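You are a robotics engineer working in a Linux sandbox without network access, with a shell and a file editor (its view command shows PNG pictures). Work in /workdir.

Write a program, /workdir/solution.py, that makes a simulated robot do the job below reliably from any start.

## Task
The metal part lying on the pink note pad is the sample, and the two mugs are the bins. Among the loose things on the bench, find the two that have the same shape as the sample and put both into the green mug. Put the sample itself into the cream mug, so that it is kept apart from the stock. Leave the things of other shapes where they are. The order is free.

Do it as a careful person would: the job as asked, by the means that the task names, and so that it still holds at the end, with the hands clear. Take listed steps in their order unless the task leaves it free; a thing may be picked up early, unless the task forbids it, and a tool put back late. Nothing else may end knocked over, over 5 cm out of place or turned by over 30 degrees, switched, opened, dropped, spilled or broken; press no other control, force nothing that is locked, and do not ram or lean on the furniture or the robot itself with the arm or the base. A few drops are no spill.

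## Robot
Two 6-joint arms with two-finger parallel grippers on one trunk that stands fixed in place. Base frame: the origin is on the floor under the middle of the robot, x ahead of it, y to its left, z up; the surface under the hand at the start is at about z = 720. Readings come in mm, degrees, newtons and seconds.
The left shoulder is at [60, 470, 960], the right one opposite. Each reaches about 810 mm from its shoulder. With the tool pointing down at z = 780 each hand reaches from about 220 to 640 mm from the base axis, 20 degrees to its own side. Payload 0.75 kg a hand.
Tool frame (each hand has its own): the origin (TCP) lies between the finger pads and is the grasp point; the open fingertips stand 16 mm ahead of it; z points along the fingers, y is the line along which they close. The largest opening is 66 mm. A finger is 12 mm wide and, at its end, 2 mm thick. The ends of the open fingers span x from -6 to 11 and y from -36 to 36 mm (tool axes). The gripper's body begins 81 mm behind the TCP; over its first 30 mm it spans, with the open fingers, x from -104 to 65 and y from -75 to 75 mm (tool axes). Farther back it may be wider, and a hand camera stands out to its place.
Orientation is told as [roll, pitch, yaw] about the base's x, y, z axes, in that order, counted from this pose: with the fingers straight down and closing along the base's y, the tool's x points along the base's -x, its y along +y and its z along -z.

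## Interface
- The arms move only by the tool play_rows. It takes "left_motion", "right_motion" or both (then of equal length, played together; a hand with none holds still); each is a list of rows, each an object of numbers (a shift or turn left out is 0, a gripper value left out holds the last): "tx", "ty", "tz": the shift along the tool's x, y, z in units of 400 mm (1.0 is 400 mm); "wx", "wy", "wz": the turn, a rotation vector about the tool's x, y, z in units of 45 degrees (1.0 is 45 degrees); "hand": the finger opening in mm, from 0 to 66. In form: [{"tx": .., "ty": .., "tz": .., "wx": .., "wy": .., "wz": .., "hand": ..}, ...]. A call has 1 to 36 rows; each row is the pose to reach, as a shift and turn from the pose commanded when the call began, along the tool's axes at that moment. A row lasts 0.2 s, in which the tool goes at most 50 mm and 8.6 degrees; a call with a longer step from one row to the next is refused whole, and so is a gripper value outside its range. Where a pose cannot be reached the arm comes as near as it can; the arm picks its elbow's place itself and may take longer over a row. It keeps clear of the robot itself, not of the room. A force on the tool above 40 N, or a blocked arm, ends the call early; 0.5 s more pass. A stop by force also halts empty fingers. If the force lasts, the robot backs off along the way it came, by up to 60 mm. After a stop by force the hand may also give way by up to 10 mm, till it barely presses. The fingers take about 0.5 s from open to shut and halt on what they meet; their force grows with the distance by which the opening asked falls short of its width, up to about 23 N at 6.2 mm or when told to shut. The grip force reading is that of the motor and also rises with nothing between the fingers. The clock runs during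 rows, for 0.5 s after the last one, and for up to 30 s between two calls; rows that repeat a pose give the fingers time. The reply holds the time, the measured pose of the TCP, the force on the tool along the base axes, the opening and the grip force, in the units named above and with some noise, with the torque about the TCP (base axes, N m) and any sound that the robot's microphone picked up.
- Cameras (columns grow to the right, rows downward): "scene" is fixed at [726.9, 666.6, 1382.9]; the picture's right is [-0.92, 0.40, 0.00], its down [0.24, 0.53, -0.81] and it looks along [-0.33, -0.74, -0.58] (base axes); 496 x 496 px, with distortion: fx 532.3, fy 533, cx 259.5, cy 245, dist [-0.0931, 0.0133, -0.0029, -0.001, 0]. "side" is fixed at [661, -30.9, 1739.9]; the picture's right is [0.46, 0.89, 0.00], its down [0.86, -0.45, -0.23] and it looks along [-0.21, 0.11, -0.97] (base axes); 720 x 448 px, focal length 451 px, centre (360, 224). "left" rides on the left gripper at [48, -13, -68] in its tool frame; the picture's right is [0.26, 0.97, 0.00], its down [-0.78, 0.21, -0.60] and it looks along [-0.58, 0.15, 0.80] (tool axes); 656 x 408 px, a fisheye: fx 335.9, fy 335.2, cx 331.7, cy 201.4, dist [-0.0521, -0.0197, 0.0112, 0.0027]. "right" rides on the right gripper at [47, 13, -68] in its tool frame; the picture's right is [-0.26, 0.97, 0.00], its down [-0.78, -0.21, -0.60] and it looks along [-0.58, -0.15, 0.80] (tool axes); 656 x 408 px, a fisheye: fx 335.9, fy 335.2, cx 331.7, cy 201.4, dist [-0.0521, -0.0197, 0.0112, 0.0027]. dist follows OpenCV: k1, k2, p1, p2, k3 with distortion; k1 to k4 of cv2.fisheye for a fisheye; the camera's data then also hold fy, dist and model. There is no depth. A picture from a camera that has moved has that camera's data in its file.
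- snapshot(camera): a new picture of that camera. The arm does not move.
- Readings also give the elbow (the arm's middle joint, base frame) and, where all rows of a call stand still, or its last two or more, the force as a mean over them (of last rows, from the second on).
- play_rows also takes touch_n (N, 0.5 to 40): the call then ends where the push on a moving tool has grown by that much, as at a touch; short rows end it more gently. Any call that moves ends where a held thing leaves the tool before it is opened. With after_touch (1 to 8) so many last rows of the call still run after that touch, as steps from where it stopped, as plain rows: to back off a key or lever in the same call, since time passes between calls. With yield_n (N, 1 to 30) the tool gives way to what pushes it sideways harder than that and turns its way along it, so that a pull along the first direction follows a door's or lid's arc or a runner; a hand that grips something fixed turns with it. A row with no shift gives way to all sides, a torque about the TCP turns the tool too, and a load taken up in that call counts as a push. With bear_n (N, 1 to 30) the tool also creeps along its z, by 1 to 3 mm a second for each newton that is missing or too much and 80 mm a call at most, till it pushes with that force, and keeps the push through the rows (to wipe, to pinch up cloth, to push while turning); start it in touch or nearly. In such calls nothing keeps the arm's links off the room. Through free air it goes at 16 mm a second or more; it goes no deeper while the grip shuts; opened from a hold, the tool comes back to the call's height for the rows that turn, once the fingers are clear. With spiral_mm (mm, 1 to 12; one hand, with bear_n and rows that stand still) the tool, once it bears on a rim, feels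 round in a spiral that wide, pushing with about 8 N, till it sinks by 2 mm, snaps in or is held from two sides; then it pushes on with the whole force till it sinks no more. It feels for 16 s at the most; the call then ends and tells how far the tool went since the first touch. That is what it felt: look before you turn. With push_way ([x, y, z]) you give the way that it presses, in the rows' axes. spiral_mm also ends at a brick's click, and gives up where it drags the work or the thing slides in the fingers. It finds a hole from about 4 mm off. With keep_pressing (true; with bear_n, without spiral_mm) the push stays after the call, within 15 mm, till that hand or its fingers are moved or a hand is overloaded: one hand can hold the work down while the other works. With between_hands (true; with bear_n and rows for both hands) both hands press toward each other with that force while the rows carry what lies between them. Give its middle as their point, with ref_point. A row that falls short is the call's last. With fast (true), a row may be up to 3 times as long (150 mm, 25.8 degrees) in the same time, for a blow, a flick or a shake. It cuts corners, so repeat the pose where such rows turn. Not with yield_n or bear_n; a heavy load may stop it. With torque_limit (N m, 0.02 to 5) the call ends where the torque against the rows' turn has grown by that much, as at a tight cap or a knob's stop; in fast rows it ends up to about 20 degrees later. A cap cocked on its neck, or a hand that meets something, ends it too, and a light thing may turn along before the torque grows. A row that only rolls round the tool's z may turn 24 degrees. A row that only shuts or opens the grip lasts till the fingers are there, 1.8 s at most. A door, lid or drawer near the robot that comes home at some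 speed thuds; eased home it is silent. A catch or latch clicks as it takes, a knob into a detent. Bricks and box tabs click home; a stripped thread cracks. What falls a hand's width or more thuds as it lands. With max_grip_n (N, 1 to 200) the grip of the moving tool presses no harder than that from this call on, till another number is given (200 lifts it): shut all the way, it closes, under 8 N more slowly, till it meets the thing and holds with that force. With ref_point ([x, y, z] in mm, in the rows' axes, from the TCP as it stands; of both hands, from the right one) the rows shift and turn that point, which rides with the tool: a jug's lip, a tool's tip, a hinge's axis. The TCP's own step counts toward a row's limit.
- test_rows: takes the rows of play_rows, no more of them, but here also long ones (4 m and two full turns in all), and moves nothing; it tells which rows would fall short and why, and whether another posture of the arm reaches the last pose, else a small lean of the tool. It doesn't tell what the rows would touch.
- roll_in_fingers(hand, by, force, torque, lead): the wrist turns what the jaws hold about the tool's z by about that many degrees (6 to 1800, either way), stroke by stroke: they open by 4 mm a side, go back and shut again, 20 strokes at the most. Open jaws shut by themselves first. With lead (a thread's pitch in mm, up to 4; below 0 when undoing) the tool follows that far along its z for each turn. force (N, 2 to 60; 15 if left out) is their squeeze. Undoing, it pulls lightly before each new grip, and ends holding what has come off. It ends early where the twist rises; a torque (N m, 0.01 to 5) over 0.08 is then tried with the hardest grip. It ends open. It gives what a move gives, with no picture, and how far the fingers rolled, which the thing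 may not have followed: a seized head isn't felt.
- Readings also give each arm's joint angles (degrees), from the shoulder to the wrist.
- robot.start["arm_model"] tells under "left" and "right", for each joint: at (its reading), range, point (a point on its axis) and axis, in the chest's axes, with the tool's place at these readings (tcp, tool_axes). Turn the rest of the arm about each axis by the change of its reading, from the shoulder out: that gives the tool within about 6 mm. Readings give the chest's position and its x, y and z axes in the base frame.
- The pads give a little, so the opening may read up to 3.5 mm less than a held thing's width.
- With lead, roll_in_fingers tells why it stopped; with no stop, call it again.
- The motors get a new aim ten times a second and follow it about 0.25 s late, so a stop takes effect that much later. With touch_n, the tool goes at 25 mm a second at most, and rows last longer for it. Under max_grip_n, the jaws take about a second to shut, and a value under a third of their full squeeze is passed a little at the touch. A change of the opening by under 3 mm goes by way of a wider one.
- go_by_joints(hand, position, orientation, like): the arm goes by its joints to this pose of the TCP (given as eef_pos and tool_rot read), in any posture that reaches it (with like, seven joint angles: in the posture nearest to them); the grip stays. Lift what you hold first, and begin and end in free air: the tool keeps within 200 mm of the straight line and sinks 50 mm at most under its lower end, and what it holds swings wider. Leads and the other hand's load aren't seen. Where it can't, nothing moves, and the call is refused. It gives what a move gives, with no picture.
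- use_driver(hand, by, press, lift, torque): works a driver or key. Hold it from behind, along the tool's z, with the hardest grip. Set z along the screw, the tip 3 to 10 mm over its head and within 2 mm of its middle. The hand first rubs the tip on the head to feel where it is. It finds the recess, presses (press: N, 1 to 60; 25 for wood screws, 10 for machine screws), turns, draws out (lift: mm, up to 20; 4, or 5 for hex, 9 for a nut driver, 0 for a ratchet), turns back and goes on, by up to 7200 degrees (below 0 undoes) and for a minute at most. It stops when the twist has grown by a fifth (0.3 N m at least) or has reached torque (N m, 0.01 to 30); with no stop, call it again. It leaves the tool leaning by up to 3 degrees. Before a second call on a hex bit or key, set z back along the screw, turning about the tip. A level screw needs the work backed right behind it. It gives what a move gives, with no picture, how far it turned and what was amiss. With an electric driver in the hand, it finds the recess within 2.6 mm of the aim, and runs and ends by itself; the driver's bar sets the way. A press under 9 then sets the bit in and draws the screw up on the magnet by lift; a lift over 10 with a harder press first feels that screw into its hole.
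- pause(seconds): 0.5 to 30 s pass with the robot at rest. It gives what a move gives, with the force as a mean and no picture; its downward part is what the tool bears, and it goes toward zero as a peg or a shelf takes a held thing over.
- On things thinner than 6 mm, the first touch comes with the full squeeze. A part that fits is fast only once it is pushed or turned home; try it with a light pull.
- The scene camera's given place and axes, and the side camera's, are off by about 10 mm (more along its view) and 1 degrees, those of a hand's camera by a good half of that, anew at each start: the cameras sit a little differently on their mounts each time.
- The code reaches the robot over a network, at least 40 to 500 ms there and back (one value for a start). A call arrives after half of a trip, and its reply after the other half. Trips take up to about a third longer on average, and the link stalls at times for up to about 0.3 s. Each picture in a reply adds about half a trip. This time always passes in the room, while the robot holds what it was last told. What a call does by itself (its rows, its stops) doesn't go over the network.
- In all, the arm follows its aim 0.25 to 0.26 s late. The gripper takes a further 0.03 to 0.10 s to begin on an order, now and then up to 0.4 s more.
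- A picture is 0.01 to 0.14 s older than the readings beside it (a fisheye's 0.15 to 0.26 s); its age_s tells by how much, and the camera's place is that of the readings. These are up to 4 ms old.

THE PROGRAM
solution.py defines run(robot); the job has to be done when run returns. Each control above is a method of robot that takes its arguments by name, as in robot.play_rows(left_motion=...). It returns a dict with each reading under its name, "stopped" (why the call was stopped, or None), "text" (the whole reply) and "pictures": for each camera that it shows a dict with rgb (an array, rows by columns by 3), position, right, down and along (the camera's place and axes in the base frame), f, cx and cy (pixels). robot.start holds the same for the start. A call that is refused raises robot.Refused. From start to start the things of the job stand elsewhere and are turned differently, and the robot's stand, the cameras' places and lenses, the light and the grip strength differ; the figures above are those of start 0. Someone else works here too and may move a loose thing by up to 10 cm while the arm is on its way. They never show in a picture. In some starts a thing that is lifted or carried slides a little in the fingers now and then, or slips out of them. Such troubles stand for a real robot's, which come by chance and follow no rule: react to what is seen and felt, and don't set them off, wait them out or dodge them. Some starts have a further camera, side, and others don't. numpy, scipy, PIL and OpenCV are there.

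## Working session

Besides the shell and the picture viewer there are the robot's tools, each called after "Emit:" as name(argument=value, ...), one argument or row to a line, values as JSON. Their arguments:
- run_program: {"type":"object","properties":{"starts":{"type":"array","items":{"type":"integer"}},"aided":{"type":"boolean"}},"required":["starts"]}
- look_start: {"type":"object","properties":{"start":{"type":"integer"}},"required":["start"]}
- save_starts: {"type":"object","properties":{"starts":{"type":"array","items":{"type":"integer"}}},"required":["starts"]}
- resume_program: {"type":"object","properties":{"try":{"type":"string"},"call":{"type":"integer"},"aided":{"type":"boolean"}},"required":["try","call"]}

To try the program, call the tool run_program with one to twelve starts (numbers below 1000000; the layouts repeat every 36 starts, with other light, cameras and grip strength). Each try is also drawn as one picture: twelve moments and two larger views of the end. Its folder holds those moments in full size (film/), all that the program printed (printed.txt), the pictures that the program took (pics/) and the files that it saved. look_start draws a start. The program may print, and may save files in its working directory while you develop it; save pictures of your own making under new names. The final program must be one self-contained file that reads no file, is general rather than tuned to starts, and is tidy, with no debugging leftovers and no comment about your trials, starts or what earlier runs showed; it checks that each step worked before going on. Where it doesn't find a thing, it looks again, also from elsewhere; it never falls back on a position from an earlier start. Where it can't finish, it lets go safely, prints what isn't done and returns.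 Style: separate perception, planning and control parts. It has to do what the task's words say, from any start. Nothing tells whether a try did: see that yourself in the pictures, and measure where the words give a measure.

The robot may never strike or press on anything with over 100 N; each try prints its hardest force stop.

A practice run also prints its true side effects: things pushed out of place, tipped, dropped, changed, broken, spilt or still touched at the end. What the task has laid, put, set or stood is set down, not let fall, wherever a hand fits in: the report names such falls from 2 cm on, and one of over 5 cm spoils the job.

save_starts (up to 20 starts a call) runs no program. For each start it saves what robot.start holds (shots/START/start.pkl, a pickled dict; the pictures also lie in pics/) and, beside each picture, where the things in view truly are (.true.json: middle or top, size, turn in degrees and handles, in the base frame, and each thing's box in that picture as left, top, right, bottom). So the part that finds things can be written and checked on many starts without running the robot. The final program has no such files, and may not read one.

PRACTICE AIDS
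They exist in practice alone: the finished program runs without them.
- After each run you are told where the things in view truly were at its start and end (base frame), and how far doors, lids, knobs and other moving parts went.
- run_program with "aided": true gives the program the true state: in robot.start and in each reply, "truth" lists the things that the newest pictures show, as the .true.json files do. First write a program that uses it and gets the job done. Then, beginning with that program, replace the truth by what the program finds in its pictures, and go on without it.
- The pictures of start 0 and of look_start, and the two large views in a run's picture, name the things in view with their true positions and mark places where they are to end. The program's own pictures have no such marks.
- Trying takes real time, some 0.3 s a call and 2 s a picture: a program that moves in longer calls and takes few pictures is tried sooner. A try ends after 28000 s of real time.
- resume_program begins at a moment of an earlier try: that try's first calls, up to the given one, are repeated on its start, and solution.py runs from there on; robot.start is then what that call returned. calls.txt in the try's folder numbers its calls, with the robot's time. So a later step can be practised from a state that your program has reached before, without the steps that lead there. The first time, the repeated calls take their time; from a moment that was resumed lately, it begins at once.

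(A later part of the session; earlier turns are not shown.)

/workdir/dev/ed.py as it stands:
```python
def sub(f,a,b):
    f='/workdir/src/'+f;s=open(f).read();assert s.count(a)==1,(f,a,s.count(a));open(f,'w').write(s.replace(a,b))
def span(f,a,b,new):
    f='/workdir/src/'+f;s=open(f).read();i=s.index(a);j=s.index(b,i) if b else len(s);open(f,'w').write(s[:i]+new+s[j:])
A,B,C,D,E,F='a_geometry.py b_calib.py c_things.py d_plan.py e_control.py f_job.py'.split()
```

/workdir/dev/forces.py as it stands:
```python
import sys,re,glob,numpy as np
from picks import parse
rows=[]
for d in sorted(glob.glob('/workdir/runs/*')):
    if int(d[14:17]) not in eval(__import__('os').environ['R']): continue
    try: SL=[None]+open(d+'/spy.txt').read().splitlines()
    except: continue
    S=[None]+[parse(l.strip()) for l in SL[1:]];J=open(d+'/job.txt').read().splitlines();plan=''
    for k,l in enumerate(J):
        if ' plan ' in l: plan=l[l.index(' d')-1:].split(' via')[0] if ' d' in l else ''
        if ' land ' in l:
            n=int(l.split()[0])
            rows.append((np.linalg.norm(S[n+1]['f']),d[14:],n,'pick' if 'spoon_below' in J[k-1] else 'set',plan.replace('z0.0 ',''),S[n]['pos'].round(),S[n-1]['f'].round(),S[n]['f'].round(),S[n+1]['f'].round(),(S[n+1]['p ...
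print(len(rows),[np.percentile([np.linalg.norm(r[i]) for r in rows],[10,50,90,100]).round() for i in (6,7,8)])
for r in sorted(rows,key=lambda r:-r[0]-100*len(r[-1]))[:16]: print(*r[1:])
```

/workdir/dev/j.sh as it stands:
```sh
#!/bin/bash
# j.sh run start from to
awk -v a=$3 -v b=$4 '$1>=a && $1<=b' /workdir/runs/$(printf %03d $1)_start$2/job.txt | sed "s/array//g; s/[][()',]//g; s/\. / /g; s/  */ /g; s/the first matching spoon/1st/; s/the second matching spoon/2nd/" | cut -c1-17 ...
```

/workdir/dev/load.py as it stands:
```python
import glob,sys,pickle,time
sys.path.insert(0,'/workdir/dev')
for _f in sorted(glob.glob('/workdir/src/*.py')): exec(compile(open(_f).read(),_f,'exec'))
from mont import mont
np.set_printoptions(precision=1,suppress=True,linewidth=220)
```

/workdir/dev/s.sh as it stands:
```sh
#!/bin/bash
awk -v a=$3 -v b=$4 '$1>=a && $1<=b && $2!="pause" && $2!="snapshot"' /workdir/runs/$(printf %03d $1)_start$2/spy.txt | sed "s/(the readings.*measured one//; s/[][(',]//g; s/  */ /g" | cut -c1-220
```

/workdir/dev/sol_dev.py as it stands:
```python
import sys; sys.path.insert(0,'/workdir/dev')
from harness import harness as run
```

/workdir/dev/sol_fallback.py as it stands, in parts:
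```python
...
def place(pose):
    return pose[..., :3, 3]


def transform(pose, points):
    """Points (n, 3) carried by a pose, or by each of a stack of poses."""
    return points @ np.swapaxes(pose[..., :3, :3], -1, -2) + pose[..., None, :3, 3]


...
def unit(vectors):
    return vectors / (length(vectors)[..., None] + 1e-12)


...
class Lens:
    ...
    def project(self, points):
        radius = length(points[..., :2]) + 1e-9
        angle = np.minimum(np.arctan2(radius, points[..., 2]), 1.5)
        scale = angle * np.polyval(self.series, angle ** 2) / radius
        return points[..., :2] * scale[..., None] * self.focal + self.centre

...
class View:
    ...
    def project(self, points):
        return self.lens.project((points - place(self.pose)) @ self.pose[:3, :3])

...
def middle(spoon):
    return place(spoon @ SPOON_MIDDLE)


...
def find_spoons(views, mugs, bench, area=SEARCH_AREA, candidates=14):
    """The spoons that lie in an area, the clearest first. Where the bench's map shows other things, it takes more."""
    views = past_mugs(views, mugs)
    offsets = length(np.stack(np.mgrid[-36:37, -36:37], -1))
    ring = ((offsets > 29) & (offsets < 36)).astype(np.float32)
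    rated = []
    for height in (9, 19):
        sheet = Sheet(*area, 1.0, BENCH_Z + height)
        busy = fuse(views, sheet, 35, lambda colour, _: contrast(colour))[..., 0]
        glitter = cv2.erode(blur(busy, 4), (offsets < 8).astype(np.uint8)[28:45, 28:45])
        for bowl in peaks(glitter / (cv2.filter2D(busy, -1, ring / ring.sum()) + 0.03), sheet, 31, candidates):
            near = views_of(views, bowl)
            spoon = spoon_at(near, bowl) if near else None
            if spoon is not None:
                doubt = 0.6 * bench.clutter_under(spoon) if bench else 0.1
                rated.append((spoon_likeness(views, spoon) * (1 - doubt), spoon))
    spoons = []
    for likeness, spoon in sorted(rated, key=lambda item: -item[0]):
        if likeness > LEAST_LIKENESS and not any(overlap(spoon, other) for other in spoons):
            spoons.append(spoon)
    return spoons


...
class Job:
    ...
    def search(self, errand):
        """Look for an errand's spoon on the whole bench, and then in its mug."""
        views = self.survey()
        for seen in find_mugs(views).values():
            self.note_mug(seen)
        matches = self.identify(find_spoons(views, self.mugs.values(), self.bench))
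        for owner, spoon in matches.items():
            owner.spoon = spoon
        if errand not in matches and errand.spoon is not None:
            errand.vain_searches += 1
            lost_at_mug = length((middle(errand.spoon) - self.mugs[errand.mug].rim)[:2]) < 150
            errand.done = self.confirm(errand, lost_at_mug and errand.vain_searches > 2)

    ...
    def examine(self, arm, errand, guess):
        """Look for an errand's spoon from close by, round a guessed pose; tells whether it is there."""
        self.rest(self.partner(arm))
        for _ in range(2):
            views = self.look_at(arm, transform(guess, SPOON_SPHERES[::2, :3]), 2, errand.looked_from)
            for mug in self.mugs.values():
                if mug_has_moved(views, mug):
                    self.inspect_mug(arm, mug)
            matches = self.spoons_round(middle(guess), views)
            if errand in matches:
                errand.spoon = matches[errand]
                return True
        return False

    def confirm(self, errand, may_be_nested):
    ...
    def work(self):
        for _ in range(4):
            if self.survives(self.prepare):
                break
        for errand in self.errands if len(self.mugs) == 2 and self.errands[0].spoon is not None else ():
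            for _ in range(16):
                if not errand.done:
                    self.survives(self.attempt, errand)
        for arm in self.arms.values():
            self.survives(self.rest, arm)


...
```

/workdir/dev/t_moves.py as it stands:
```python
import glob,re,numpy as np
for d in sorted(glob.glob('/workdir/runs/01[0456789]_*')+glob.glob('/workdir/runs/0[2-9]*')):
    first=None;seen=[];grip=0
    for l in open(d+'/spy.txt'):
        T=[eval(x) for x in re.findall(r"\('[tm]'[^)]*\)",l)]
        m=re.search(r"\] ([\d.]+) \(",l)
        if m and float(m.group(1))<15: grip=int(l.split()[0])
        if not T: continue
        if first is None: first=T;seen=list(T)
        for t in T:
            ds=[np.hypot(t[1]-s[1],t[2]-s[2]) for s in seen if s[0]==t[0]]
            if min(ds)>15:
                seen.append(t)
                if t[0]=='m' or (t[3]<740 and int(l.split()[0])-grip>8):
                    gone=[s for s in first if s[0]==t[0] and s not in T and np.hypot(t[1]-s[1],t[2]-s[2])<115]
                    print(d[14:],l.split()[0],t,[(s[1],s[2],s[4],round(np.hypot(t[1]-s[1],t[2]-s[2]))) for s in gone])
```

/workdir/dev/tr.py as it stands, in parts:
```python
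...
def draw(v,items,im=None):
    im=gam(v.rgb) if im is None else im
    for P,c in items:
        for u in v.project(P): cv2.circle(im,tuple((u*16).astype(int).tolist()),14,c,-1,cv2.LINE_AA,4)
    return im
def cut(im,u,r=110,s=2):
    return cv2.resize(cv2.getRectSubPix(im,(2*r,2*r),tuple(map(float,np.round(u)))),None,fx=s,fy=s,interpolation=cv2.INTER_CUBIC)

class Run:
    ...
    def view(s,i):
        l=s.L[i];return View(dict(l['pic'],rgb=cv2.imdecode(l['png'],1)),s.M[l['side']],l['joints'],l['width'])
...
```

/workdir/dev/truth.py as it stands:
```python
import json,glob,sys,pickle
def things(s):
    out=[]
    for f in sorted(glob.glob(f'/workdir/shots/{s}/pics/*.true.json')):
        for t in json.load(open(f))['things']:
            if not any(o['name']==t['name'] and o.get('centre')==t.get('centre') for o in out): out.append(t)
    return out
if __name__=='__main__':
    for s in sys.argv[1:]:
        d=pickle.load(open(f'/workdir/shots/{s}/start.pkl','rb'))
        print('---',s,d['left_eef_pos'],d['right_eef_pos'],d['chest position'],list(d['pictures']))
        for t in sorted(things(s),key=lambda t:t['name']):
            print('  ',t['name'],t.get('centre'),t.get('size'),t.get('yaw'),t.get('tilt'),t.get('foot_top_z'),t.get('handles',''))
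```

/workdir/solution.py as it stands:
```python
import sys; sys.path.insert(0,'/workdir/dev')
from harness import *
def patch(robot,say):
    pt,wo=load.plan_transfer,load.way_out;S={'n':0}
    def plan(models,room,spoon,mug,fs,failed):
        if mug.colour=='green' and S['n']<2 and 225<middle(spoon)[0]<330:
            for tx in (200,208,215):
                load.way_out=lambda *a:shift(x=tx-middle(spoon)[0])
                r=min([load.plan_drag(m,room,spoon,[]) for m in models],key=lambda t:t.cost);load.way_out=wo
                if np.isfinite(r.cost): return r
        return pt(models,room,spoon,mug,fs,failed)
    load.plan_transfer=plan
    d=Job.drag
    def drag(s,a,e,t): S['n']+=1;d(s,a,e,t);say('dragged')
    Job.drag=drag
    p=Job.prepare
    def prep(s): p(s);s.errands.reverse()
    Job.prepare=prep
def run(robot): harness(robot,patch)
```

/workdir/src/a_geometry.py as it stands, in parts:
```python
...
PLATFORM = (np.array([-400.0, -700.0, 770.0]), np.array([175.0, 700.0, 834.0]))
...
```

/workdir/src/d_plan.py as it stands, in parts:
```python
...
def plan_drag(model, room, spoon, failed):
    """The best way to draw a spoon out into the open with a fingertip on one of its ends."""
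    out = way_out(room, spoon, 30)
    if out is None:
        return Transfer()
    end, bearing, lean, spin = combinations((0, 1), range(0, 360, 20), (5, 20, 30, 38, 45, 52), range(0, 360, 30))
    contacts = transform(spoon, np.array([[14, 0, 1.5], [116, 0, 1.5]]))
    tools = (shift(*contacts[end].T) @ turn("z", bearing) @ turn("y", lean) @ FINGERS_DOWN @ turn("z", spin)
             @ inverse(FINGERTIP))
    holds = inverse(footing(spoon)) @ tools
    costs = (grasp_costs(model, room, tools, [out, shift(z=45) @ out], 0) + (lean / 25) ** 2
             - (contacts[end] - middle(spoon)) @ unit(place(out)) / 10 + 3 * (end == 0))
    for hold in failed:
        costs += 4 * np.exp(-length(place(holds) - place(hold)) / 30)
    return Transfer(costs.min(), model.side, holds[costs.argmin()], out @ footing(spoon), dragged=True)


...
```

View /workdir/dev/m1.png

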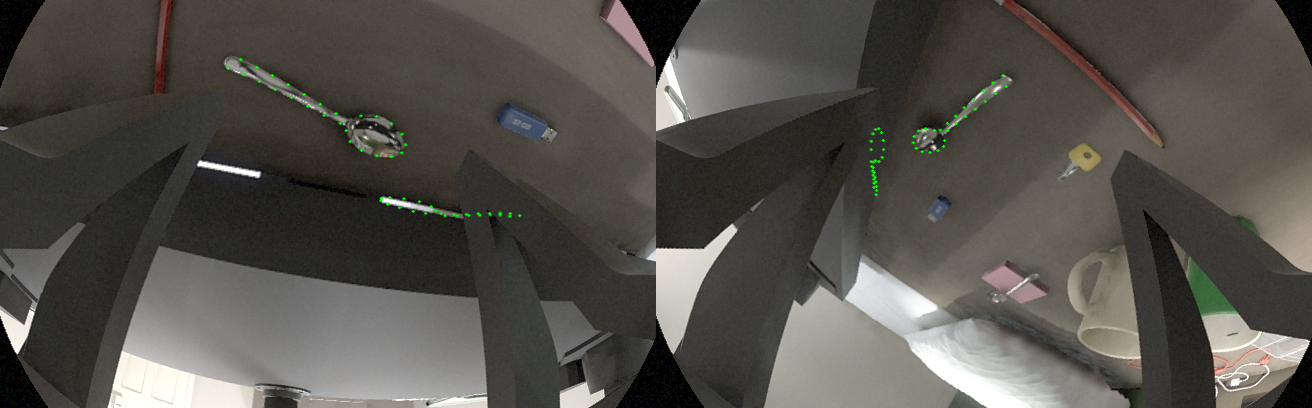

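```bash
cd /workdir/dev; ./j.sh 20 28 171 200; ./s.sh 20 28 163 170 | awk '{print $1,$2,$5,$6,$7,"F",$8,$9,$10,"|",$25,$26,$27,$28,$29}' | grep play; cat t_sim.py; R="[20]" python forces.py | sed 's/\. / /g; s/\.\]/]/g; s/  */ /g' | head -12
```

```text
176 find_spoons 38-39 230 34 728 y-119 p-00.60
176 plan 1st 4.0 l d47 z0.0 t25 r-0 
181 spoon_below 40-40 231 34 728 y-119 p-0 56 0 29 0 3.
185 land -0.9 0 -1.2 719.6 -1.1 0.7 1.8
190 bring_over 3.2 bend 1 tip -3 8 12 pitch 57
194 mug_has_moved 41-41 green False -1 1 0 0.49
197 measure_hold 41-42 d48 z-1.2 t25 r2 d47 z1.0 t25 r16 0.48 77 30 32 41 52 0 -19 8
198 bring_over 1.2 bend 1 tip 2 6 12 pitch 65
163 play_rows 237.3 77.7 780.1 F -8.9 12.8 4.2 | 209 34 727 -108 5)
164 play_rows 227.4 78.3 744.2 F 2.8 -4.1 5.7 | 209 34 727 -108 5)
165 play_rows 227.0 79.3 734.1 F -8.0 13.8 14.0 | 210 34 727 -108 2)
166 play_rows 227.3 79.1 734.3 F -3.2 4.5 4.9 | 210 33 727 -108 1)
167 play_rows 227.4 77.8 734.3 F -7.7 14.4 13.5 | 211 32 727 -108 2)
168 play_rows 265.3 71.9 734.1 F -11.4 13.6 11.8 | 236 31 727 -120 3)
169 play_rows 265.2 71.8 778.3 F 9.8 -15.8 -8.3 | 236 33 727 -120 0)
170 play_rows 264.8 72.7 778.8 F 4.8 -7.9 -9.0 | 236 33 727 -120 0)
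from tr import *
from truth import things
class B:
    def __init__(s,f): s.f=f
    def height_at(s,p): return np.full(p.shape[:-1],740.)
    def clearance_at(s,p): return s.f(p)
rng=np.random.default_rng(int(sys.argv[1]));n=0;bad=[];st=0;tt=[]
for s in range(36):
    T=things(s);start=pickle.load(open(f'/workdir/shots/{s}/start.pkl','rb'));M=[ArmModel(start,k) for k in SIDES]
    mugs,sp=from_truth(T)
    if len(sp)<3 or len(mugs)<2: continue
    for k in (0,1):
        f=free_truth(T,sp[k]);room=Room(B(f),mugs)
        for _ in range(int(sys.argv[2])):
            for _ in range(50):
                d=rng.uniform(50,100)*turn('z',rng.uniform(0,360))[:3,0];p=shift(*d)@sp[k]
                if min((f(transform(shift(*d*u)@sp[k],SPOON_SPHERES[:,:3]))-SPOON_SPHERES[:,3]).min() for u in (.3,.6,1))>2: break
            n+=1;t0=time.time();t=plan_transfer(M,room,p,mugs[0],f,[]);tt.append(time.time()-t0);st+=t.spot is not None
            if not t.side or t.cost>28 or t.dragged: print(s,k,middle(p)[:2],int(bearing_of(p[:3,0])),'mug',[int(length((transform(p,SPOON_SPHERES[:,:3])-m.rim)[:,:2]).min()) for m in mugs],desc(t),'pick',[round(float(pick_costs(m,room,p,[]).min()),0) for m in M])
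print(n,'staged',st,np.mean(tt),max(tt))
9 [array([16., 21., 22., 23]), array([ 3., 5., 8., 12]), array([ 2., 15., 21., 21])]
020_start28 166 pick l d14 z0.9 t6 r-19 [227 79 734] [-8 14 14] [-3 4 5] [-8 14 14] [ 0.1 -1.3 0 ] 
020_start35 74 pick r d14 z-0.2 t5 r2 [360 -96 736] [ -9 -12 14] [4 5 1] [-10 -12 13] [0.7 0.6 0.3] 
020_start28 122 pick l d116 z1.4 t17 r-25 F [229 -17 737] [-8 15 12] [-5 11 3] [-7 13 10] [ 1.2 -1.5 -0.5] 
020_start28 141 pick l d14 z1.0 t5 r-19 [228 81 734] [-5 8 13] [0 1 4] [-6 11 11] [ 0.9 -1.3 -0.2] 
020_start35 1346 pick l d116 z0.4 t5 r-30 F [300 110 732] [-7 11 16] [ 3 -1 3] [-7 9 10] [ 0.2 -0.6 -0.2] 
020_start35 2813 pick r d47 t15 r-0 [ 500 -239 749] [-10 -5 12] [1 4 3] [10 7 -1] [0.8 0.1 0.1] 
020_start28 234 pick r d47 t10 r-0 [ 394 -145 747] [-14 -12 13] [2 0 3] [-5 -5 1] [0.2 0.9 0.3] 
020_start28 75 pick l d47 t5 r-0 F [405 252 738] [-14 8 14] [ 3 -2 6] [0 0 2] [1.4 0.3 0.4] 
020_start28 185 pick l d47 t25 r-0 [247 56 734] [-6 12 11] [-1 1 2] [ 1 -1 1] [ 0.1 -0.2 0 ] 
```

```bash
cd /workdir/dev; python - <<'E'
from ed import *
sub(F,'''        if errand not in matches and errand.spoon is not None:
            errand.vain_searches += 1
''','''        if errand in matches:
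            return
        errand.vain_searches += 1
        if errand.spoon is not None:
''')
sub(F,"                if not errand.done:\n","                if not errand.done and errand.vain_searches < 4:\n")
sub(D,"""    contacts = transform(spoon, np.array([[14, 0, 1.5], [116, 0, 1.5]]))
""","""    behind = -5 * unit(place(out)) @ spoon[:3, 1]
    contacts = transform(spoon, np.array([[20, behind, 1.5], [116, 0, 1.5]]))
""")
sub(D,"/ 10 + 3 * (end == 0))","/ 10 + 5 * (end == 0))")
sub(C,"""            if spoon is not None:
                doubt""","""            if spoon is not None and middle(spoon)[0] > PLATFORM[1][0] - 10:
                doubt""")
E
grep -n "contacts" ../src/d_plan.py; cat moved.py; python moved.py 14 15 16 17 19 2>&1 | cut -c1-150 | head -40
```

```text
278:    contacts = transform(spoon, np.array([[20, behind, 1.5], [116, 0, 1.5]]))
279:    tools = (shift(*contacts[end].T) @ turn("z", bearing) @ turn("y", lean) @ FINGERS_DOWN @ turn("z", spin)
283:             - (contacts[end] - middle(spoon)) @ unit(place(out)) / 10 + 5 * (end == 0))
from tr import *
for r in sys.argv[1:]:
    R=Run(r);last={}
    for i,l in enumerate(R.L):
        for t in l['truth'] or []:
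            if t['name'] in('teaspoon','mug') or not t.get('centre'): continue
            o=last.setdefault(t['name'],t)
            if length(np.array(o['centre'])-t['centre'])>4 or abs(((o.get('yaw') or 0)-(t.get('yaw') or 0)+180)%360-180)>4: print(r,i,l['n'],t['name'],o['centre'],o.get('yaw'),'->',t['centre'],t.get('yaw'));last[t['name']]=t
Traceback (most recent call last):
  File "/workdir/dev/moved.py", line 3, in <module>
    R=Run(r);last={}
  File "/workdir/dev/tr.py", line 39, in __init__
    r=r if 'start' in r else '%03d_start%s'%(int(r.split('_')[0]),r.split('_')[1])
                                                                  ~~~~~~~~~~~~^^^
IndexError: list index out of range
```

```bash
cd /workdir/dev; cp sol_dev.py ../solution.py; python t_moves.py 14 15 16 17 19 2>&1 | cut -c1-110 | head -30; python t_sim.py 3 1 2>&1 | cut -c1-130
```

```text
010_start1 142 ('t', 362, 296, 727, 174, 10) [(319, 224, -179, 84)]
010_start6 670 ('t', 515, -104, 727, 171, 0) [(455, -98, 171, 60)]
010_start6 671 ('t', 546, -108, 727, 171, 0) [(455, -98, 171, 92), (545, -220, -90, 112)]
014_start18 135 ('m', 462, 162, 767, -75, 0) [(453, 224, -71, 63)]
014_start27 117 ('t', 289, 46, 727, -51, 13) [(238, 47, -55, 51)]
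014_start7 112 ('t', 291, 275, 727, 154, 9) [(241, 230, 166, 67)]
015_start14 140 ('t', 396, -91, 727, -16, 18) [(471, -36, -14, 93)]
015_start17 187 ('t', 243, 196, 727, 163, 5) [(323, 164, 164, 86)]
016_start20 173 ('t', 318, 184, 727, 161, 13) [(367, 190, 157, 49)]
016_start22 172 ('t', 328, -35, 727, 3, 13) [(255, -59, -1, 77)]
016_start25 115 ('t', 364, 239, 727, 2, 11) [(328, 258, 6, 41)]
016_start25 116 ('t', 416, 213, 727, 0, 0) [(328, 258, 6, 99)]
016_start28 117 ('t', 200, 62, 727, -111, 13) [(244, 38, -107, 50)]
017_start28 165 ('t', 338, 230, 727, -36, 13) [(424, 245, -39, 87)]
017_start31 129 ('t', 401, 269, 727, 177, 13) [(333, 300, 175, 75)]
Traceback (most recent call last):
  File "/workdir/dev/t_moves.py", line 4, in <module>
    for l in open(d+'/spy.txt'):
             ~~~~^^^^^^^^^^^^^^
FileNotFoundError: [Errno 2] No such file or directory: '/workdir/runs/018_start108/spy.txt'
2 1 [156.8  41.9] 6 mug [296, 357] DRAG 26.8 r d116 z1.5 t-27 r14 F via 256 -15 6 pick [inf, inf]
9 1 [201.5 -37.9] 53 mug [256, 377] DRAG 25.0 l d116 z1.5 t-17 r11  via 259 -22 53 pick [21.0, 25.0]
18 0 [186.5 214.6] 47 mug [221, 439] DRAG 28.0 l d116 z1.5 t-18 r9 F via 268 192 47 pick [39.0, inf]
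20 1 [173.9 -52.1] 71 mug [378, 441] DRAG 31.0 r d116 z1.5 t1 r38 F via 258 -52 70 pick [inf, inf]
24 1 [220.1  44.2] -76 mug [332, 396] DRAG 24.0 r d116 z1.5 t-5 r-19 F via 235 -13 -75 pick [27.0, 28.0]
27 1 [188.   35.2] -55 mug [326, 351] DRAG 27.0 l d116 z1.5 t2 r-30 F via 273 35 -54 pick [59.0, 61.0]
28 1 [204.2 -24.8] -107 mug [261, 226] DRAG 31.1 l d20 z1.5 t18 r-25  via 256 5 -107 pick [52.0, 51.0]
34 1 [177.4 -43.6] 0 mug [152, 326] DRAG 26.1 r d116 z1.5 t-23 r20 F via 276 -101 0 pick [inf, inf]
72 staged 22 0.33067965176370406 0.8164083957672119
```

Emit:
run_program(
  starts=[110,111,112,113,114,115,116,117],
  aided=true,
)

```text
start 110: the program ran to its end; ended at 449 s after 287 calls; force stops 0; side effects: none; picture: runs/021_start110/film.png
truly, at the start (base frame, mm): teaspoon middle [279.0, 206.0, 727.0], turned 178.0 degrees; mug middle [438.0, 264.0, 767.0], turned 81.0 degrees; teaspoon middle [218.0, 79.0, 727.0], turned 6.0 degrees; teaspoon middle [395.0, -170.0, 736.0], turned -90.0 degrees; mug middle [537.0, -116.0, 767.0], turned 45.0 degrees; pencil middle [260.0, 150.0, 724.0], turned -5.0 degrees; room key middle [315.0, 70.0, 721.0], turned -90.0 degrees; marker pen middle [300.0, 340.0, 729.0], turned -10.0 degrees; usb stick middle [245.0, -120.0, 724.0], turned -90.0 degrees; sticky notes middle [395.0, -170.0, 725.0], turned -90.0 degrees; front left coiled white cable wide plug middle [606.0, 239.0, 735.0], turned 36.0 degrees; coiled ivory cable small plug middle [618.0, 154.0, 732.0], turned -163.0 degrees; front left coiled white cable middle [626.0, 238.0, 727.0]; front left coiled white cable small plug middle [630.0, 261.0, 734.0], turned 56.0 degrees; coiled ivory cable middle [637.0, 176.0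, 727.0]; coiled ivory cable wide plug middle [658.0, 171.0, 735.0], turned -150.0 degrees
truly, at the end (base frame, mm): teaspoon middle [455.0, 241.0, 791.0], turned 152.0 degrees; mug middle [438.0, 264.0, 767.0], turned 81.0 degrees; teaspoon middle [437.0, 269.0, 791.0], turned -125.0 degrees; teaspoon middle [519.0, -110.0, 790.0], turned -87.0 degrees; mug middle [537.0, -116.0, 767.0], turned 45.0 degrees; marker pen middle [300.0, 340.0, 729.0], turned -10.0 degrees; right white pillow middle [630.0, -606.0, 794.0]
truly, parts that move: right lamp switch turns from -7 (shut) to 7 (open) degrees: 7 at the start, 7 to 7 on the way, 7 at the end; left lamp switch turns from -7 (shut) to 7 (open) degrees: -7 at the start, -7 to -7 on the way, -7 at the end
122 the left arm stopped: stopped (left hand): the held thing left the tool

start 111: the program ran to its end; ended at 449 s after 270 calls; force stops 0; side effects: none; picture: runs/021_start111/film.png
truly, at the start (base frame, mm): teaspoon middle [319.0, 167.0, 727.0], turned -20.0 degrees; mug middle [507.0, 95.0, 767.0], turned 68.0 degrees; teaspoon middle [315.0, -87.0, 727.0], turned 168.0 degrees; teaspoon middle [395.0, -220.0, 736.0], turned -90.0 degrees; mug middle [511.0, -98.0, 767.0], turned 35.0 degrees; pencil middle [260.0, 100.0, 724.0], turned -5.0 degrees; room key middle [315.0, 20.0, 721.0], turned -90.0 degrees; marker pen middle [300.0, 290.0, 729.0], turned -10.0 degrees; usb stick middle [245.0, -170.0, 724.0], turned -90.0 degrees; sticky notes middle [395.0, -220.0, 725.0], turned -90.0 degrees; front left coiled white cable wide plug middle [606.0, 189.0, 735.0], turned 36.0 degrees; coiled ivory cable small plug middle [618.0, 104.0, 732.0], turned -163.0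 degrees; front left coiled white cable middle [626.0, 188.0, 727.0]; front left coiled white cable small plug middle [630.0, 211.0, 734.0], turned 56.0 degrees; coiled ivory cable middle [637.0, 126.0, 727.0]; coiled ivory cable wide plug middle [658.0, 121.0, 735.0], turned -150.0 degrees
truly, at the end (base frame, mm): teaspoon middle [493.0, 56.0, 793.0], turned 94.0 degrees; mug middle [507.0, 95.0, 767.0], turned 68.0 degrees; teaspoon middle [527.0, 82.0, 795.0], turned -179.0 degrees; teaspoon middle [495.0, -89.0, 789.0], turned -93.0 degrees; mug middle [511.0, -98.0, 767.0], turned 35.0 degrees; marker pen middle [300.0, 290.0, 729.0], turned -10.0 degrees; sticky notes middle [401.0, -219.0, 725.0], turned -92.0 degrees
truly, parts that move: right lamp switch turns from -7 (shut) to 7 (open) degrees: 7 at the start, 7 to 7 on the way, 7 at the end; left lamp switch turns from -7 (shut) to 7 (open) degrees: -7 at the start, -7 to -7 on the way, -7 at the end
175 the right arm stopped: stopped (right hand): the held thing left the tool

start 112: the program ran to its end; ended at 331 s after 223 calls; force stops 0; side effects: none; picture: runs/021_start112/film.png
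truly, at the start (base frame, mm): teaspoon middle [319.0, 225.0, 727.0], turned 72.0 degrees; mug middle [600.0, 110.0, 767.0], turned -67.0 degrees; teaspoon middle [470.0, -75.0, 727.0], turned 6.0 degrees; teaspoon middle [545.0, -220.0, 736.0], turned -90.0 degrees; mug middle [651.0, -96.0, 767.0], turned 167.0 degrees; pencil middle [410.0, 100.0, 724.0], turned -5.0 degrees; marker pen middle [450.0, 290.0, 729.0], turned -10.0 degrees; room key middle [465.0, 20.0, 721.0], turned -90.0 degrees; usb stick middle [395.0, -170.0, 724.0], turned -90.0 degrees; sticky notes middle [545.0, -220.0, 725.0], turned -90.0 degrees
truly, at the end (base frame, mm): teaspoon middle [597.0, 111.0, 788.0], turned 109.0 degrees; mug middle [600.0, 110.0, 767.0], turned -67.0 degrees; teaspoon middle [593.0, 105.0, 791.0], turned 94.0 degrees; teaspoon middle [683.0, -85.0, 790.0], turned -150.0 degrees; mug middle [651.0, -96.0, 767.0], turned 167.0 degrees; marker pen middle [450.0, 290.0, 729.0], turned -10.0 degrees
truly, parts that move: left bench drawer slides from 0 (shut) to 360 (open) mm: 0 at the start, 0 to 0 on the way, 0 at the end; right bench drawer slides from 0 (shut) to 360 (open) mm: 0 at the start, 0 to 0 on the way, 0 at the end

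start 113: the program ran to its end; ended at 404 s after 247 calls; force stops 0; side effects: none; picture: runs/021_start113/film.png
truly, at the start (base frame, mm): teaspoon middle [459.0, 212.0, 727.0], turned -6.0 degrees; mug middle [485.0, 106.0, 767.0], turned 89.0 degrees; teaspoon middle [357.0, -36.0, 727.0], turned 179.0 degrees; teaspoon middle [445.0, -220.0, 736.0], turned -90.0 degrees; mug middle [608.0, -192.0, 767.0], turned -79.0 degrees; usb stick middle [295.0, -170.0, 724.0], turned -90.0 degrees; sticky notes middle [445.0, -220.0, 725.0], turned -90.0 degrees; room key middle [365.0, 20.0, 721.0], turned -90.0 degrees; pencil middle [310.0, 100.0, 724.0], turned -5.0 degrees; marker pen middle [350.0, 290.0, 729.0], turned -10.0 degrees
truly, at the end (base frame, mm): teaspoon middle [477.0, 70.0, 790.0], turned 66.0 degrees; mug middle [485.0, 106.0, 767.0], turned 89.0 degrees; teaspoon middle [481.0, 78.0, 787.0], turned 68.0 degrees; teaspoon middle [611.0, -153.0, 791.0], turned -111.0 degrees; mug middle [608.0, -192.0, 767.0], turned -79.0 degrees; marker pen middle [350.0, 290.0, 729.0], turned -10.0 degrees
truly, parts that move: left bench drawer slides from 0 (shut) to 360 (open) mm: 0 at the start, 0 to 0 on the way, 0 at the end; right bench drawer slides from 0 (shut) to 360 (open) mm: 0 at the start, 0 to 0 on the way, 0 at the end; right lamp switch turns from -7 (shut) to 7 (open) degrees: 7 at the start, 7 to 7 on the way, 7 at the end

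start 114: the program ran to its end; ended at 361 s after 227 calls; force stops 0; side effects: none; picture: runs/021_start114/film.png
truly, at the start (base frame, mm): teaspoon middle [329.0, 276.0, 727.0], turned 112.0 degrees; mug middle [583.0, 169.0, 767.0], turned 79.0 degrees; teaspoon middle [455.0, -98.0, 727.0], turned 171.0 degrees; teaspoon middle [545.0, -220.0, 736.0], turned -90.0 degrees; mug middle [696.0, -156.0, 767.0], turned 140.0 degrees; usb stick middle [395.0, -170.0, 724.0], turned -90.0 degrees; room key middle [465.0, 20.0, 721.0], turned -90.0 degrees; sticky notes middle [545.0, -220.0, 725.0], turned -90.0 degrees; pencil middle [410.0, 100.0, 724.0], turned -5.0 degrees; marker pen middle [450.0, 290.0, 729.0], turned -10.0 degrees
truly, at the end (base frame, mm): teaspoon middle [588.0, 133.0, 791.0], turned 113.0 degrees; mug middle [583.0, 169.0, 767.0], turned 79.0 degrees; teaspoon middle [585.0, 128.0, 792.0], turned 100.0 degrees; teaspoon middle [722.0, -148.0, 791.0], turned -127.0 degrees; mug middle [696.0, -156.0, 767.0], turned 140.0 degrees; marker pen middle [450.0, 290.0, 729.0], turned -10.0 degrees
truly, parts that move: left bench drawer slides from 0 (shut) to 360 (open) mm: 0 at the start, 0 to 0 on the way, 0 at the end; right bench drawer slides from 0 (shut) to 360 (open) mm: 0 at the start, 0 to 0 on the way, 0 at the end; right lamp switch turns from -7 (shut) to 7 (open) degrees: 7 at the start, 7 to 7 on the way, 7 at the end

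start 115: the program ran to its end; ended at 434 s after 306 calls; force stops 0; side effects: none; picture: runs/021_start115/film.png
truly, at the start (base frame, mm): teaspoon middle [241.0, 230.0, 727.0], turned 166.0 degrees; mug middle [482.0, 105.0, 767.0], turned -155.0 degrees; teaspoon middle [348.0, -29.0, 727.0], turned -159.0 degrees; teaspoon middle [395.0, -170.0, 736.0], turned -90.0 degrees; mug middle [578.0, -31.0, 767.0], turned 21.0 degrees; usb stick middle [245.0, -120.0, 724.0], turned -90.0 degrees; sticky notes middle [395.0, -170.0, 725.0], turned -90.0 degrees; room key middle [315.0, 70.0, 721.0], turned -90.0 degrees; pencil middle [260.0, 150.0, 724.0], turned -5.0 degrees; marker pen middle [300.0, 340.0, 729.0], turned -10.0 degrees
truly, at the end (base frame, mm): teaspoon middle [520.0, 119.0, 791.0], turned -168.0 degrees; mug middle [482.0, 105.0, 767.0], turned -155.0 degrees; teaspoon middle [513.0, 112.0, 787.0], turned 177.0 degrees; teaspoon middle [568.0, -16.0, 791.0], turned -118.0 degrees; mug middle [578.0, -31.0, 767.0], turned 21.0 degrees; marker pen middle [300.0, 340.0, 729.0], turned -10.0 degrees; right white pillow middle [630.0, -606.0, 794.0]
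truly, parts that move: right lamp switch turns from -7 (shut) to 7 (open) degrees: 7 at the start, 7 to 7 on the way, 7 at the end; left lamp switch turns from -7 (shut) to 7 (open) degrees: -7 at the start, -7 to -7 on the way, -7 at the end

start 116: the program ran to its end; ended at 571 s after 334 calls; force stops 0; side effects: teaspoon is still touched; picture: runs/021_start116/film.png
truly, at the start (base frame, mm): teaspoon middle [338.0, 248.0, 727.0], turned -146.0 degrees; mug middle [463.0, 233.0, 767.0], turned -89.0 degrees; teaspoon middle [319.0, -38.0, 727.0], turned -165.0 degrees; teaspoon middle [395.0, -170.0, 736.0], turned -90.0 degrees; mug middle [566.0, -96.0, 767.0], turned -3.0 degrees; pencil middle [260.0, 150.0, 724.0], turned -5.0 degrees; usb stick middle [245.0, -120.0, 724.0], turned -90.0 degrees; sticky notes middle [395.0, -170.0, 725.0], turned -90.0 degrees; room key middle [315.0, 70.0, 721.0], turned -90.0 degrees; marker pen middle [300.0, 340.0, 729.0], turned -10.0 degrees; front left coiled white cable wide plug middle [606.0, 239.0, 735.0], turned 36.0 degrees; coiled ivory cable small plug middle [618.0, 154.0, 732.0], turned -163.0 degrees
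truly, at the end (base frame, mm): teaspoon middle [477.0, 265.0, 790.0], turned -135.0 degrees; mug middle [463.0, 233.0, 767.0], turned -89.0 degrees; teaspoon middle [302.0, 469.0, 1064.0], turned 180.0 degrees; teaspoon middle [551.0, -73.0, 791.0], turned -110.0 degrees; mug middle [566.0, -96.0, 767.0], turned -3.0 degrees; marker pen middle [300.0, 340.0, 729.0], turned -10.0 degrees
truly, parts that move: right lamp switch turns from -7 (shut) to 7 (open) degrees: 7 at the start, 7 to 7 on the way, 7 at the end; left lamp switch turns from -7 (shut) to 7 (open) degrees: -7 at the start, -7 to -7 on the way, -7 at the end
174 the second matching spoon is no longer under the hand.
239 the spoon cannot be made out in the fingers.
330 the right arm has no free way.
330 While recovering: the right arm has no free way.
330 While recovering: the right arm has no free way.
330 While recovering: the right arm has no free way.
330 the right arm has no free way.
330 While recovering: the right arm has no free way.
330 While recovering: the right arm has no free way.
330 While recovering: the right arm has no free way.
330 the right arm has no free way.
330 While recovering: the right arm has no free way.
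330 While recovering: the right arm has no free way.
330 While recovering: the right arm has no free way.
330 the right arm has no free way.
330 While recovering: the right arm has no free way.
330 While recovering: the right arm has no free way.
330 While recovering: the right arm has no free way.
330 the right arm has no free way.
330 While recovering: the right arm has no free way.
330 While recovering: the right arm has no free way.
330 While recovering: the right arm has no free way.
330 the right arm has no free way.
330 While recovering: the right arm has no free way.
330 While recovering: the right arm has no free way.
330 While recovering: the right arm has no free way.
330 the right arm has no free way.
330 While recovering: the right arm has no free way.
330 While recovering: the right arm has no free way.
330 While recovering: the right arm has no free way.
330 the right arm has no free way.
330 While recovering: the right arm has no free way.
330 While recovering: the right arm has no free way.
330 While recovering: the right arm has no free way.
330 the right arm has no free way.
330 While recovering: the right arm has no free way.
330 While recovering: the right arm has no free way.
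330 While recovering: the right arm has no free way.
330 the right arm has no free way.
330 While recovering: the right arm has no free way.
330 While recovering: the right arm has no free way.
330 While recovering: the right arm has no free way.
330 the right arm has no free way.
330 While recovering: the right arm has no free way.
330 While recovering: the right arm has no free way.
330 While recovering: the right arm has no free way.
330 the right arm has no free way.
330 While recovering: the right arm has no free way.
330 While recovering: the right arm has no free way.
330 While recovering: the right arm has no free way.
334 NOT done: the second matching spoon into the green mug.

start 117: the program ran to its end; ended at 386 s after 231 calls; force stops 0; side effects: none; picture: runs/021_start117/film.png
truly, at the start (base frame, mm): teaspoon middle [399.0, 265.0, 727.0], turned -22.0 degrees; mug middle [455.0, 119.0, 767.0], turned -95.0 degrees; teaspoon middle [227.0, 57.0, 727.0], turned 53.0 degrees; teaspoon middle [395.0, -170.0, 736.0], turned -90.0 degrees; mug middle [602.0, -40.0, 767.0], turned -122.0 degrees; sticky notes middle [395.0, -170.0, 725.0], turned -90.0 degrees; usb stick middle [245.0, -120.0, 724.0], turned -90.0 degrees; pencil middle [260.0, 150.0, 724.0], turned -5.0 degrees; marker pen middle [300.0, 340.0, 729.0], turned -10.0 degrees; room key middle [315.0, 70.0, 721.0], turned -90.0 degrees; front left coiled white cable wide plug middle [606.0, 239.0, 735.0], turned 36.0 degrees; coiled ivory cable small plug middle [618.0, 154.0, 732.0], turned -163.0 degrees; front left coiled white cable small plug middle [630.0, 261.0, 734.0], turned 56.0 degrees; front left coiled white cable middle [626.0, 238.0, 727.0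]; coiled ivory cable middle [637.0, 176.0, 727.0]; coiled ivory cable wide plug middle [658.0, 171.0, 735.0], turned -150.0 degrees
truly, at the end (base frame, mm): teaspoon middle [462.0, 114.0, 791.0], turned 135.0 degrees; mug middle [455.0, 119.0, 767.0], turned -95.0 degrees; teaspoon middle [475.0, 147.0, 791.0], turned -148.0 degrees; teaspoon middle [617.0, -5.0, 790.0], turned -113.0 degrees; mug middle [602.0, -40.0, 767.0], turned -122.0 degrees; marker pen middle [300.0, 340.0, 729.0], turned -10.0 degrees
truly, parts that move: right lamp switch turns from -7 (shut) to 7 (open) degrees: 7 at the start, 7 to 7 on the way, 7 at the end; left lamp switch turns from -7 (shut) to 7 (open) degrees: -7 at the start, -7 to -7 on the way, -7 at the end; fan speed dial turns from 0 (shut) to 240 (open) degrees: 0 at the start, 0 to 0 on the way, 0 at the end
```

```bash
cd /workdir/dev; ./j.sh 21 116 160 334 | grep -v "free way" | cut -c1-150; grep -m3 "free way" ../runs/021_start116/job.txt;  ./s.sh 21 116 315 334 | awk '{print $1,$2,$3,$5,$6,$7,"w",$11,"|",$25,$26,$27,$28,$29}'
```

```text
164 find_mugs 36-38 green 467 253 815 273
164 standing_spoons 36-38 484 266 790 y-125 p-59 OVER35 50 57 13 2.
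164 find_spoons 36-38 
164 plan 2nd 4.4 l d47 z1.1 t5 r6 
170 find_spoons 39-40 325 -38 726 y-164 p10.54
174 spoon_below 41-41 None -3 0 -23 -4 3.
174 PRINT Setback: 2nd is no longer under the hand.
175 release 7.6 -11.7 1.1
177 plan 2nd 6.1 l d47 z1.1 t5 r6 F
184 find_spoons 42-43 415 -4 727 y-165 p10.60
184 plan 2nd 9.4 l d47 z1.1 t-5 r6 
184 plan 2nd 9.4 l d47 z1.1 t-5 r6 
190 find_spoons 44-45 415 -5 725 y-165 p-10.52
194 spoon_below 46-46 415 -4 725 y-165 p-1 58 0 70 -3 -3.
198 land 1.8 -1.1 -0.1 721.1 5.1 -6.4 -0.3
202 bring_over 4.3 bend 1 tip -9 -19 18 pitch 73
206 mug_has_moved 47-47 green False 4 1 -0 0.71
209 measure_hold 47-48 d46 z2.1 t-4 r3 d49 z3.5 t-2 r0 0.32 0 65 55 17 0 0 -7 7
210 bring_over 3.5 bend 1 tip -9 -15 18 pitch 77
213 measure_hold 49-49 d49 z3.5 t-2 r0 None
217 bring_over 3.3 bend 1 tip -9 -15 18 pitch 77
221 mug_has_moved 50-50 green False 1 -2 -0 0.79
224 measure_hold 50-51 d49 z3.5 t-2 r0 d44 z4.5 t-7 r1 0.32 0 77 40 12 0 0 -15 7
225 bring_over 3.4 bend 1 tip -9 -15 18 pitch 82
228 measure_hold 52-52 d44 z4.5 t-7 r1 None
232 bring_over 3.2 bend 1 tip -9 -15 18 pitch 82
236 mug_has_moved 53-53 green False 1 -1 -0 0.77
239 measure_hold 53-54 d44 z4.5 t-7 r1 None
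239 PRINT Setback: the spoon cannot be made out in the fingers.
246 land 2.1 -2.3 4.3 725.3 -12.5 15.7 1.7
247 release -6.9 8.3 2.1
249 plan 2nd 10.2 r d47 z0.0 t-15 r-0 F via 380 0 -100
257 find_spoons 55-56 417 -9 727 y-164 p30.53
261 spoon_below 57-57 417 -9 727 y-166 p3 69 47 63 0 3.
265 land 1 -0.5 -0.6 719.4 4.8 7.8 1.3
275 land 1 1.4 -0.6 719.4 -1.5 -3.8 1.2
276 release -0.9 -4.2 0.8
278 plan 2nd 1.6 l d47 z0.0 t10 r-0 
287 find_spoons 58-59 381 1 726 y-100 p10.56
291 spoon_below 60-60 380 1 726 y-100 p0 73 2 12 -0 9.
295 land 0.2 -0.9 -0.3 719.7 -0.3 0.1 0.8
299 bring_over 2.7 bend 1 tip -8 -16 12 pitch 65
303 mug_has_moved 61-61 green True -9 -3 -0 0.58
314 find_mugs 62-64 green 464 252 813 276
317 bring_over 1.7 bend 1 tip -8 -16 12 pitch 65
322 mug_has_moved 65-65 green False -2 -1 -0 0.59
325 measure_hold 65-66 d48 z1.1 t10 r-2 d44 z-0.3 t8 r-2 0.3 0 57 44 36 0 0 -7 5
326 bring_over 1.7 bend 1 tip -7 -11 12 pitch 74
329 measure_hold 67-67 d44 z-0.3 t8 r-2 None
330 plan 2nd 3.3 l d47 z0.0 t15 r-0 F
330 plan 2nd 3.3 l d47 z0.0 t15 r-0 F
330 plan 2nd 3.3 l d47 z0.0 t15 r-0 F
330 plan 2nd 3.3 l d47 z0.0 t15 r-0 F
330 plan 2nd 3.3 l d47 z0.0 t15 r-0 F
330 plan 2nd 3.3 l d47 z0.0 t15 r-0 F
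330 plan 2nd 3.3 l d47 z0.0 t15 r-0 F
330 plan 2nd 3.3 l d47 z0.0 t15 r-0 F
330 plan 2nd 3.3 l d47 z0.0 t15 r-0 F
330 plan 2nd 3.3 l d47 z0.0 t15 r-0 F
330 plan 2nd 3.3 l d47 z0.0 t15 r-0 F
334 PRINT Done: the sample into the cream mug.
334 PRINT Done: 1st into the green mug.
334 PRINT NOT done: 2nd into the green mug.
330 PRINT Setback: the right arm has no free way.
330 PRINT While recovering: the right arm has no free way.
330 PRINT While recovering: the right arm has no free way.
315 go_by_joints right 417.6 -200.6 1114.2 w 65.9 | 463 254 917 -110 75)
316 go_by_joints right 322.4 -474.6 1080.9 w 65.9 | 463 254 917 -110 75)
317 go_by_joints left 462.1 247.8 945.2 w 6.2 | 459 252 914 -109 76)
318 go_by_joints right 336.3 -321.7 1102.2 w 65.9 | 459 252 913 -110 76)
319 go_by_joints right 172.3 137.2 999.6 w 65.9 | 459 253 913 -110 76)
320 go_by_joints right 232.4 138.9 941.2 w 65.9 | 459 253 913 -110 76)
323 play_rows left 468.2 273.1 937.5 w 6.2 | 464 275 906 -109 69)
326 go_by_joints left 459.3 241.6 952.3 w 6.2 | 460 250 921 -99 84)
327 play_rows left 458.3 242.1 902.4 w 6.2 | 459 251 872 -99 85)
330 play_rows left 458.0 242.4 950.6 w 6.2 | 459 251 920 -102 85)
331 go_by_joints left 420.0 411.4 1015.6 w 6.2 | 397 408 995 -156 41)
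332 go_by_joints left 327.0 470.4 1075.4 w 6.2 | 302 469 1063 180 11)
333 go_by_joints right 458.5 -234.8 1029.1 w 65.9 | 302 469 1064 180 11)
334 go_by_joints right 322.7 -474.3 1080.9 w 65.9 | 302 469 1064 180 11)
```

```bash
cd /workdir/dev; cat > t_ent.py <<'E'
from tr import *
R=Run(sys.argv[1]);ims=[]
for c in R.calls:
    if c[0]=='measure_hold':
        for i,(tool,b,mouth) in zip(c[1],c[2][0]):
            if i in eval(sys.argv[2]):
                v=R.view(i);sp=tool@inverse(c[2][1]);ims.append(cut(draw(v,[(transform(sp,HELD_SPOON.points[::3]),(0,255,0))]),v.project(middle(sp)),105,2))
cv2.imwrite('m1.png',np.vstack([np.hstack(ims[i:i+3]) for i in range(0,len(ims),3)]))
E
python t_ent.py 21_116 47,49,53,65,66,67
```

```text
(no output)
```

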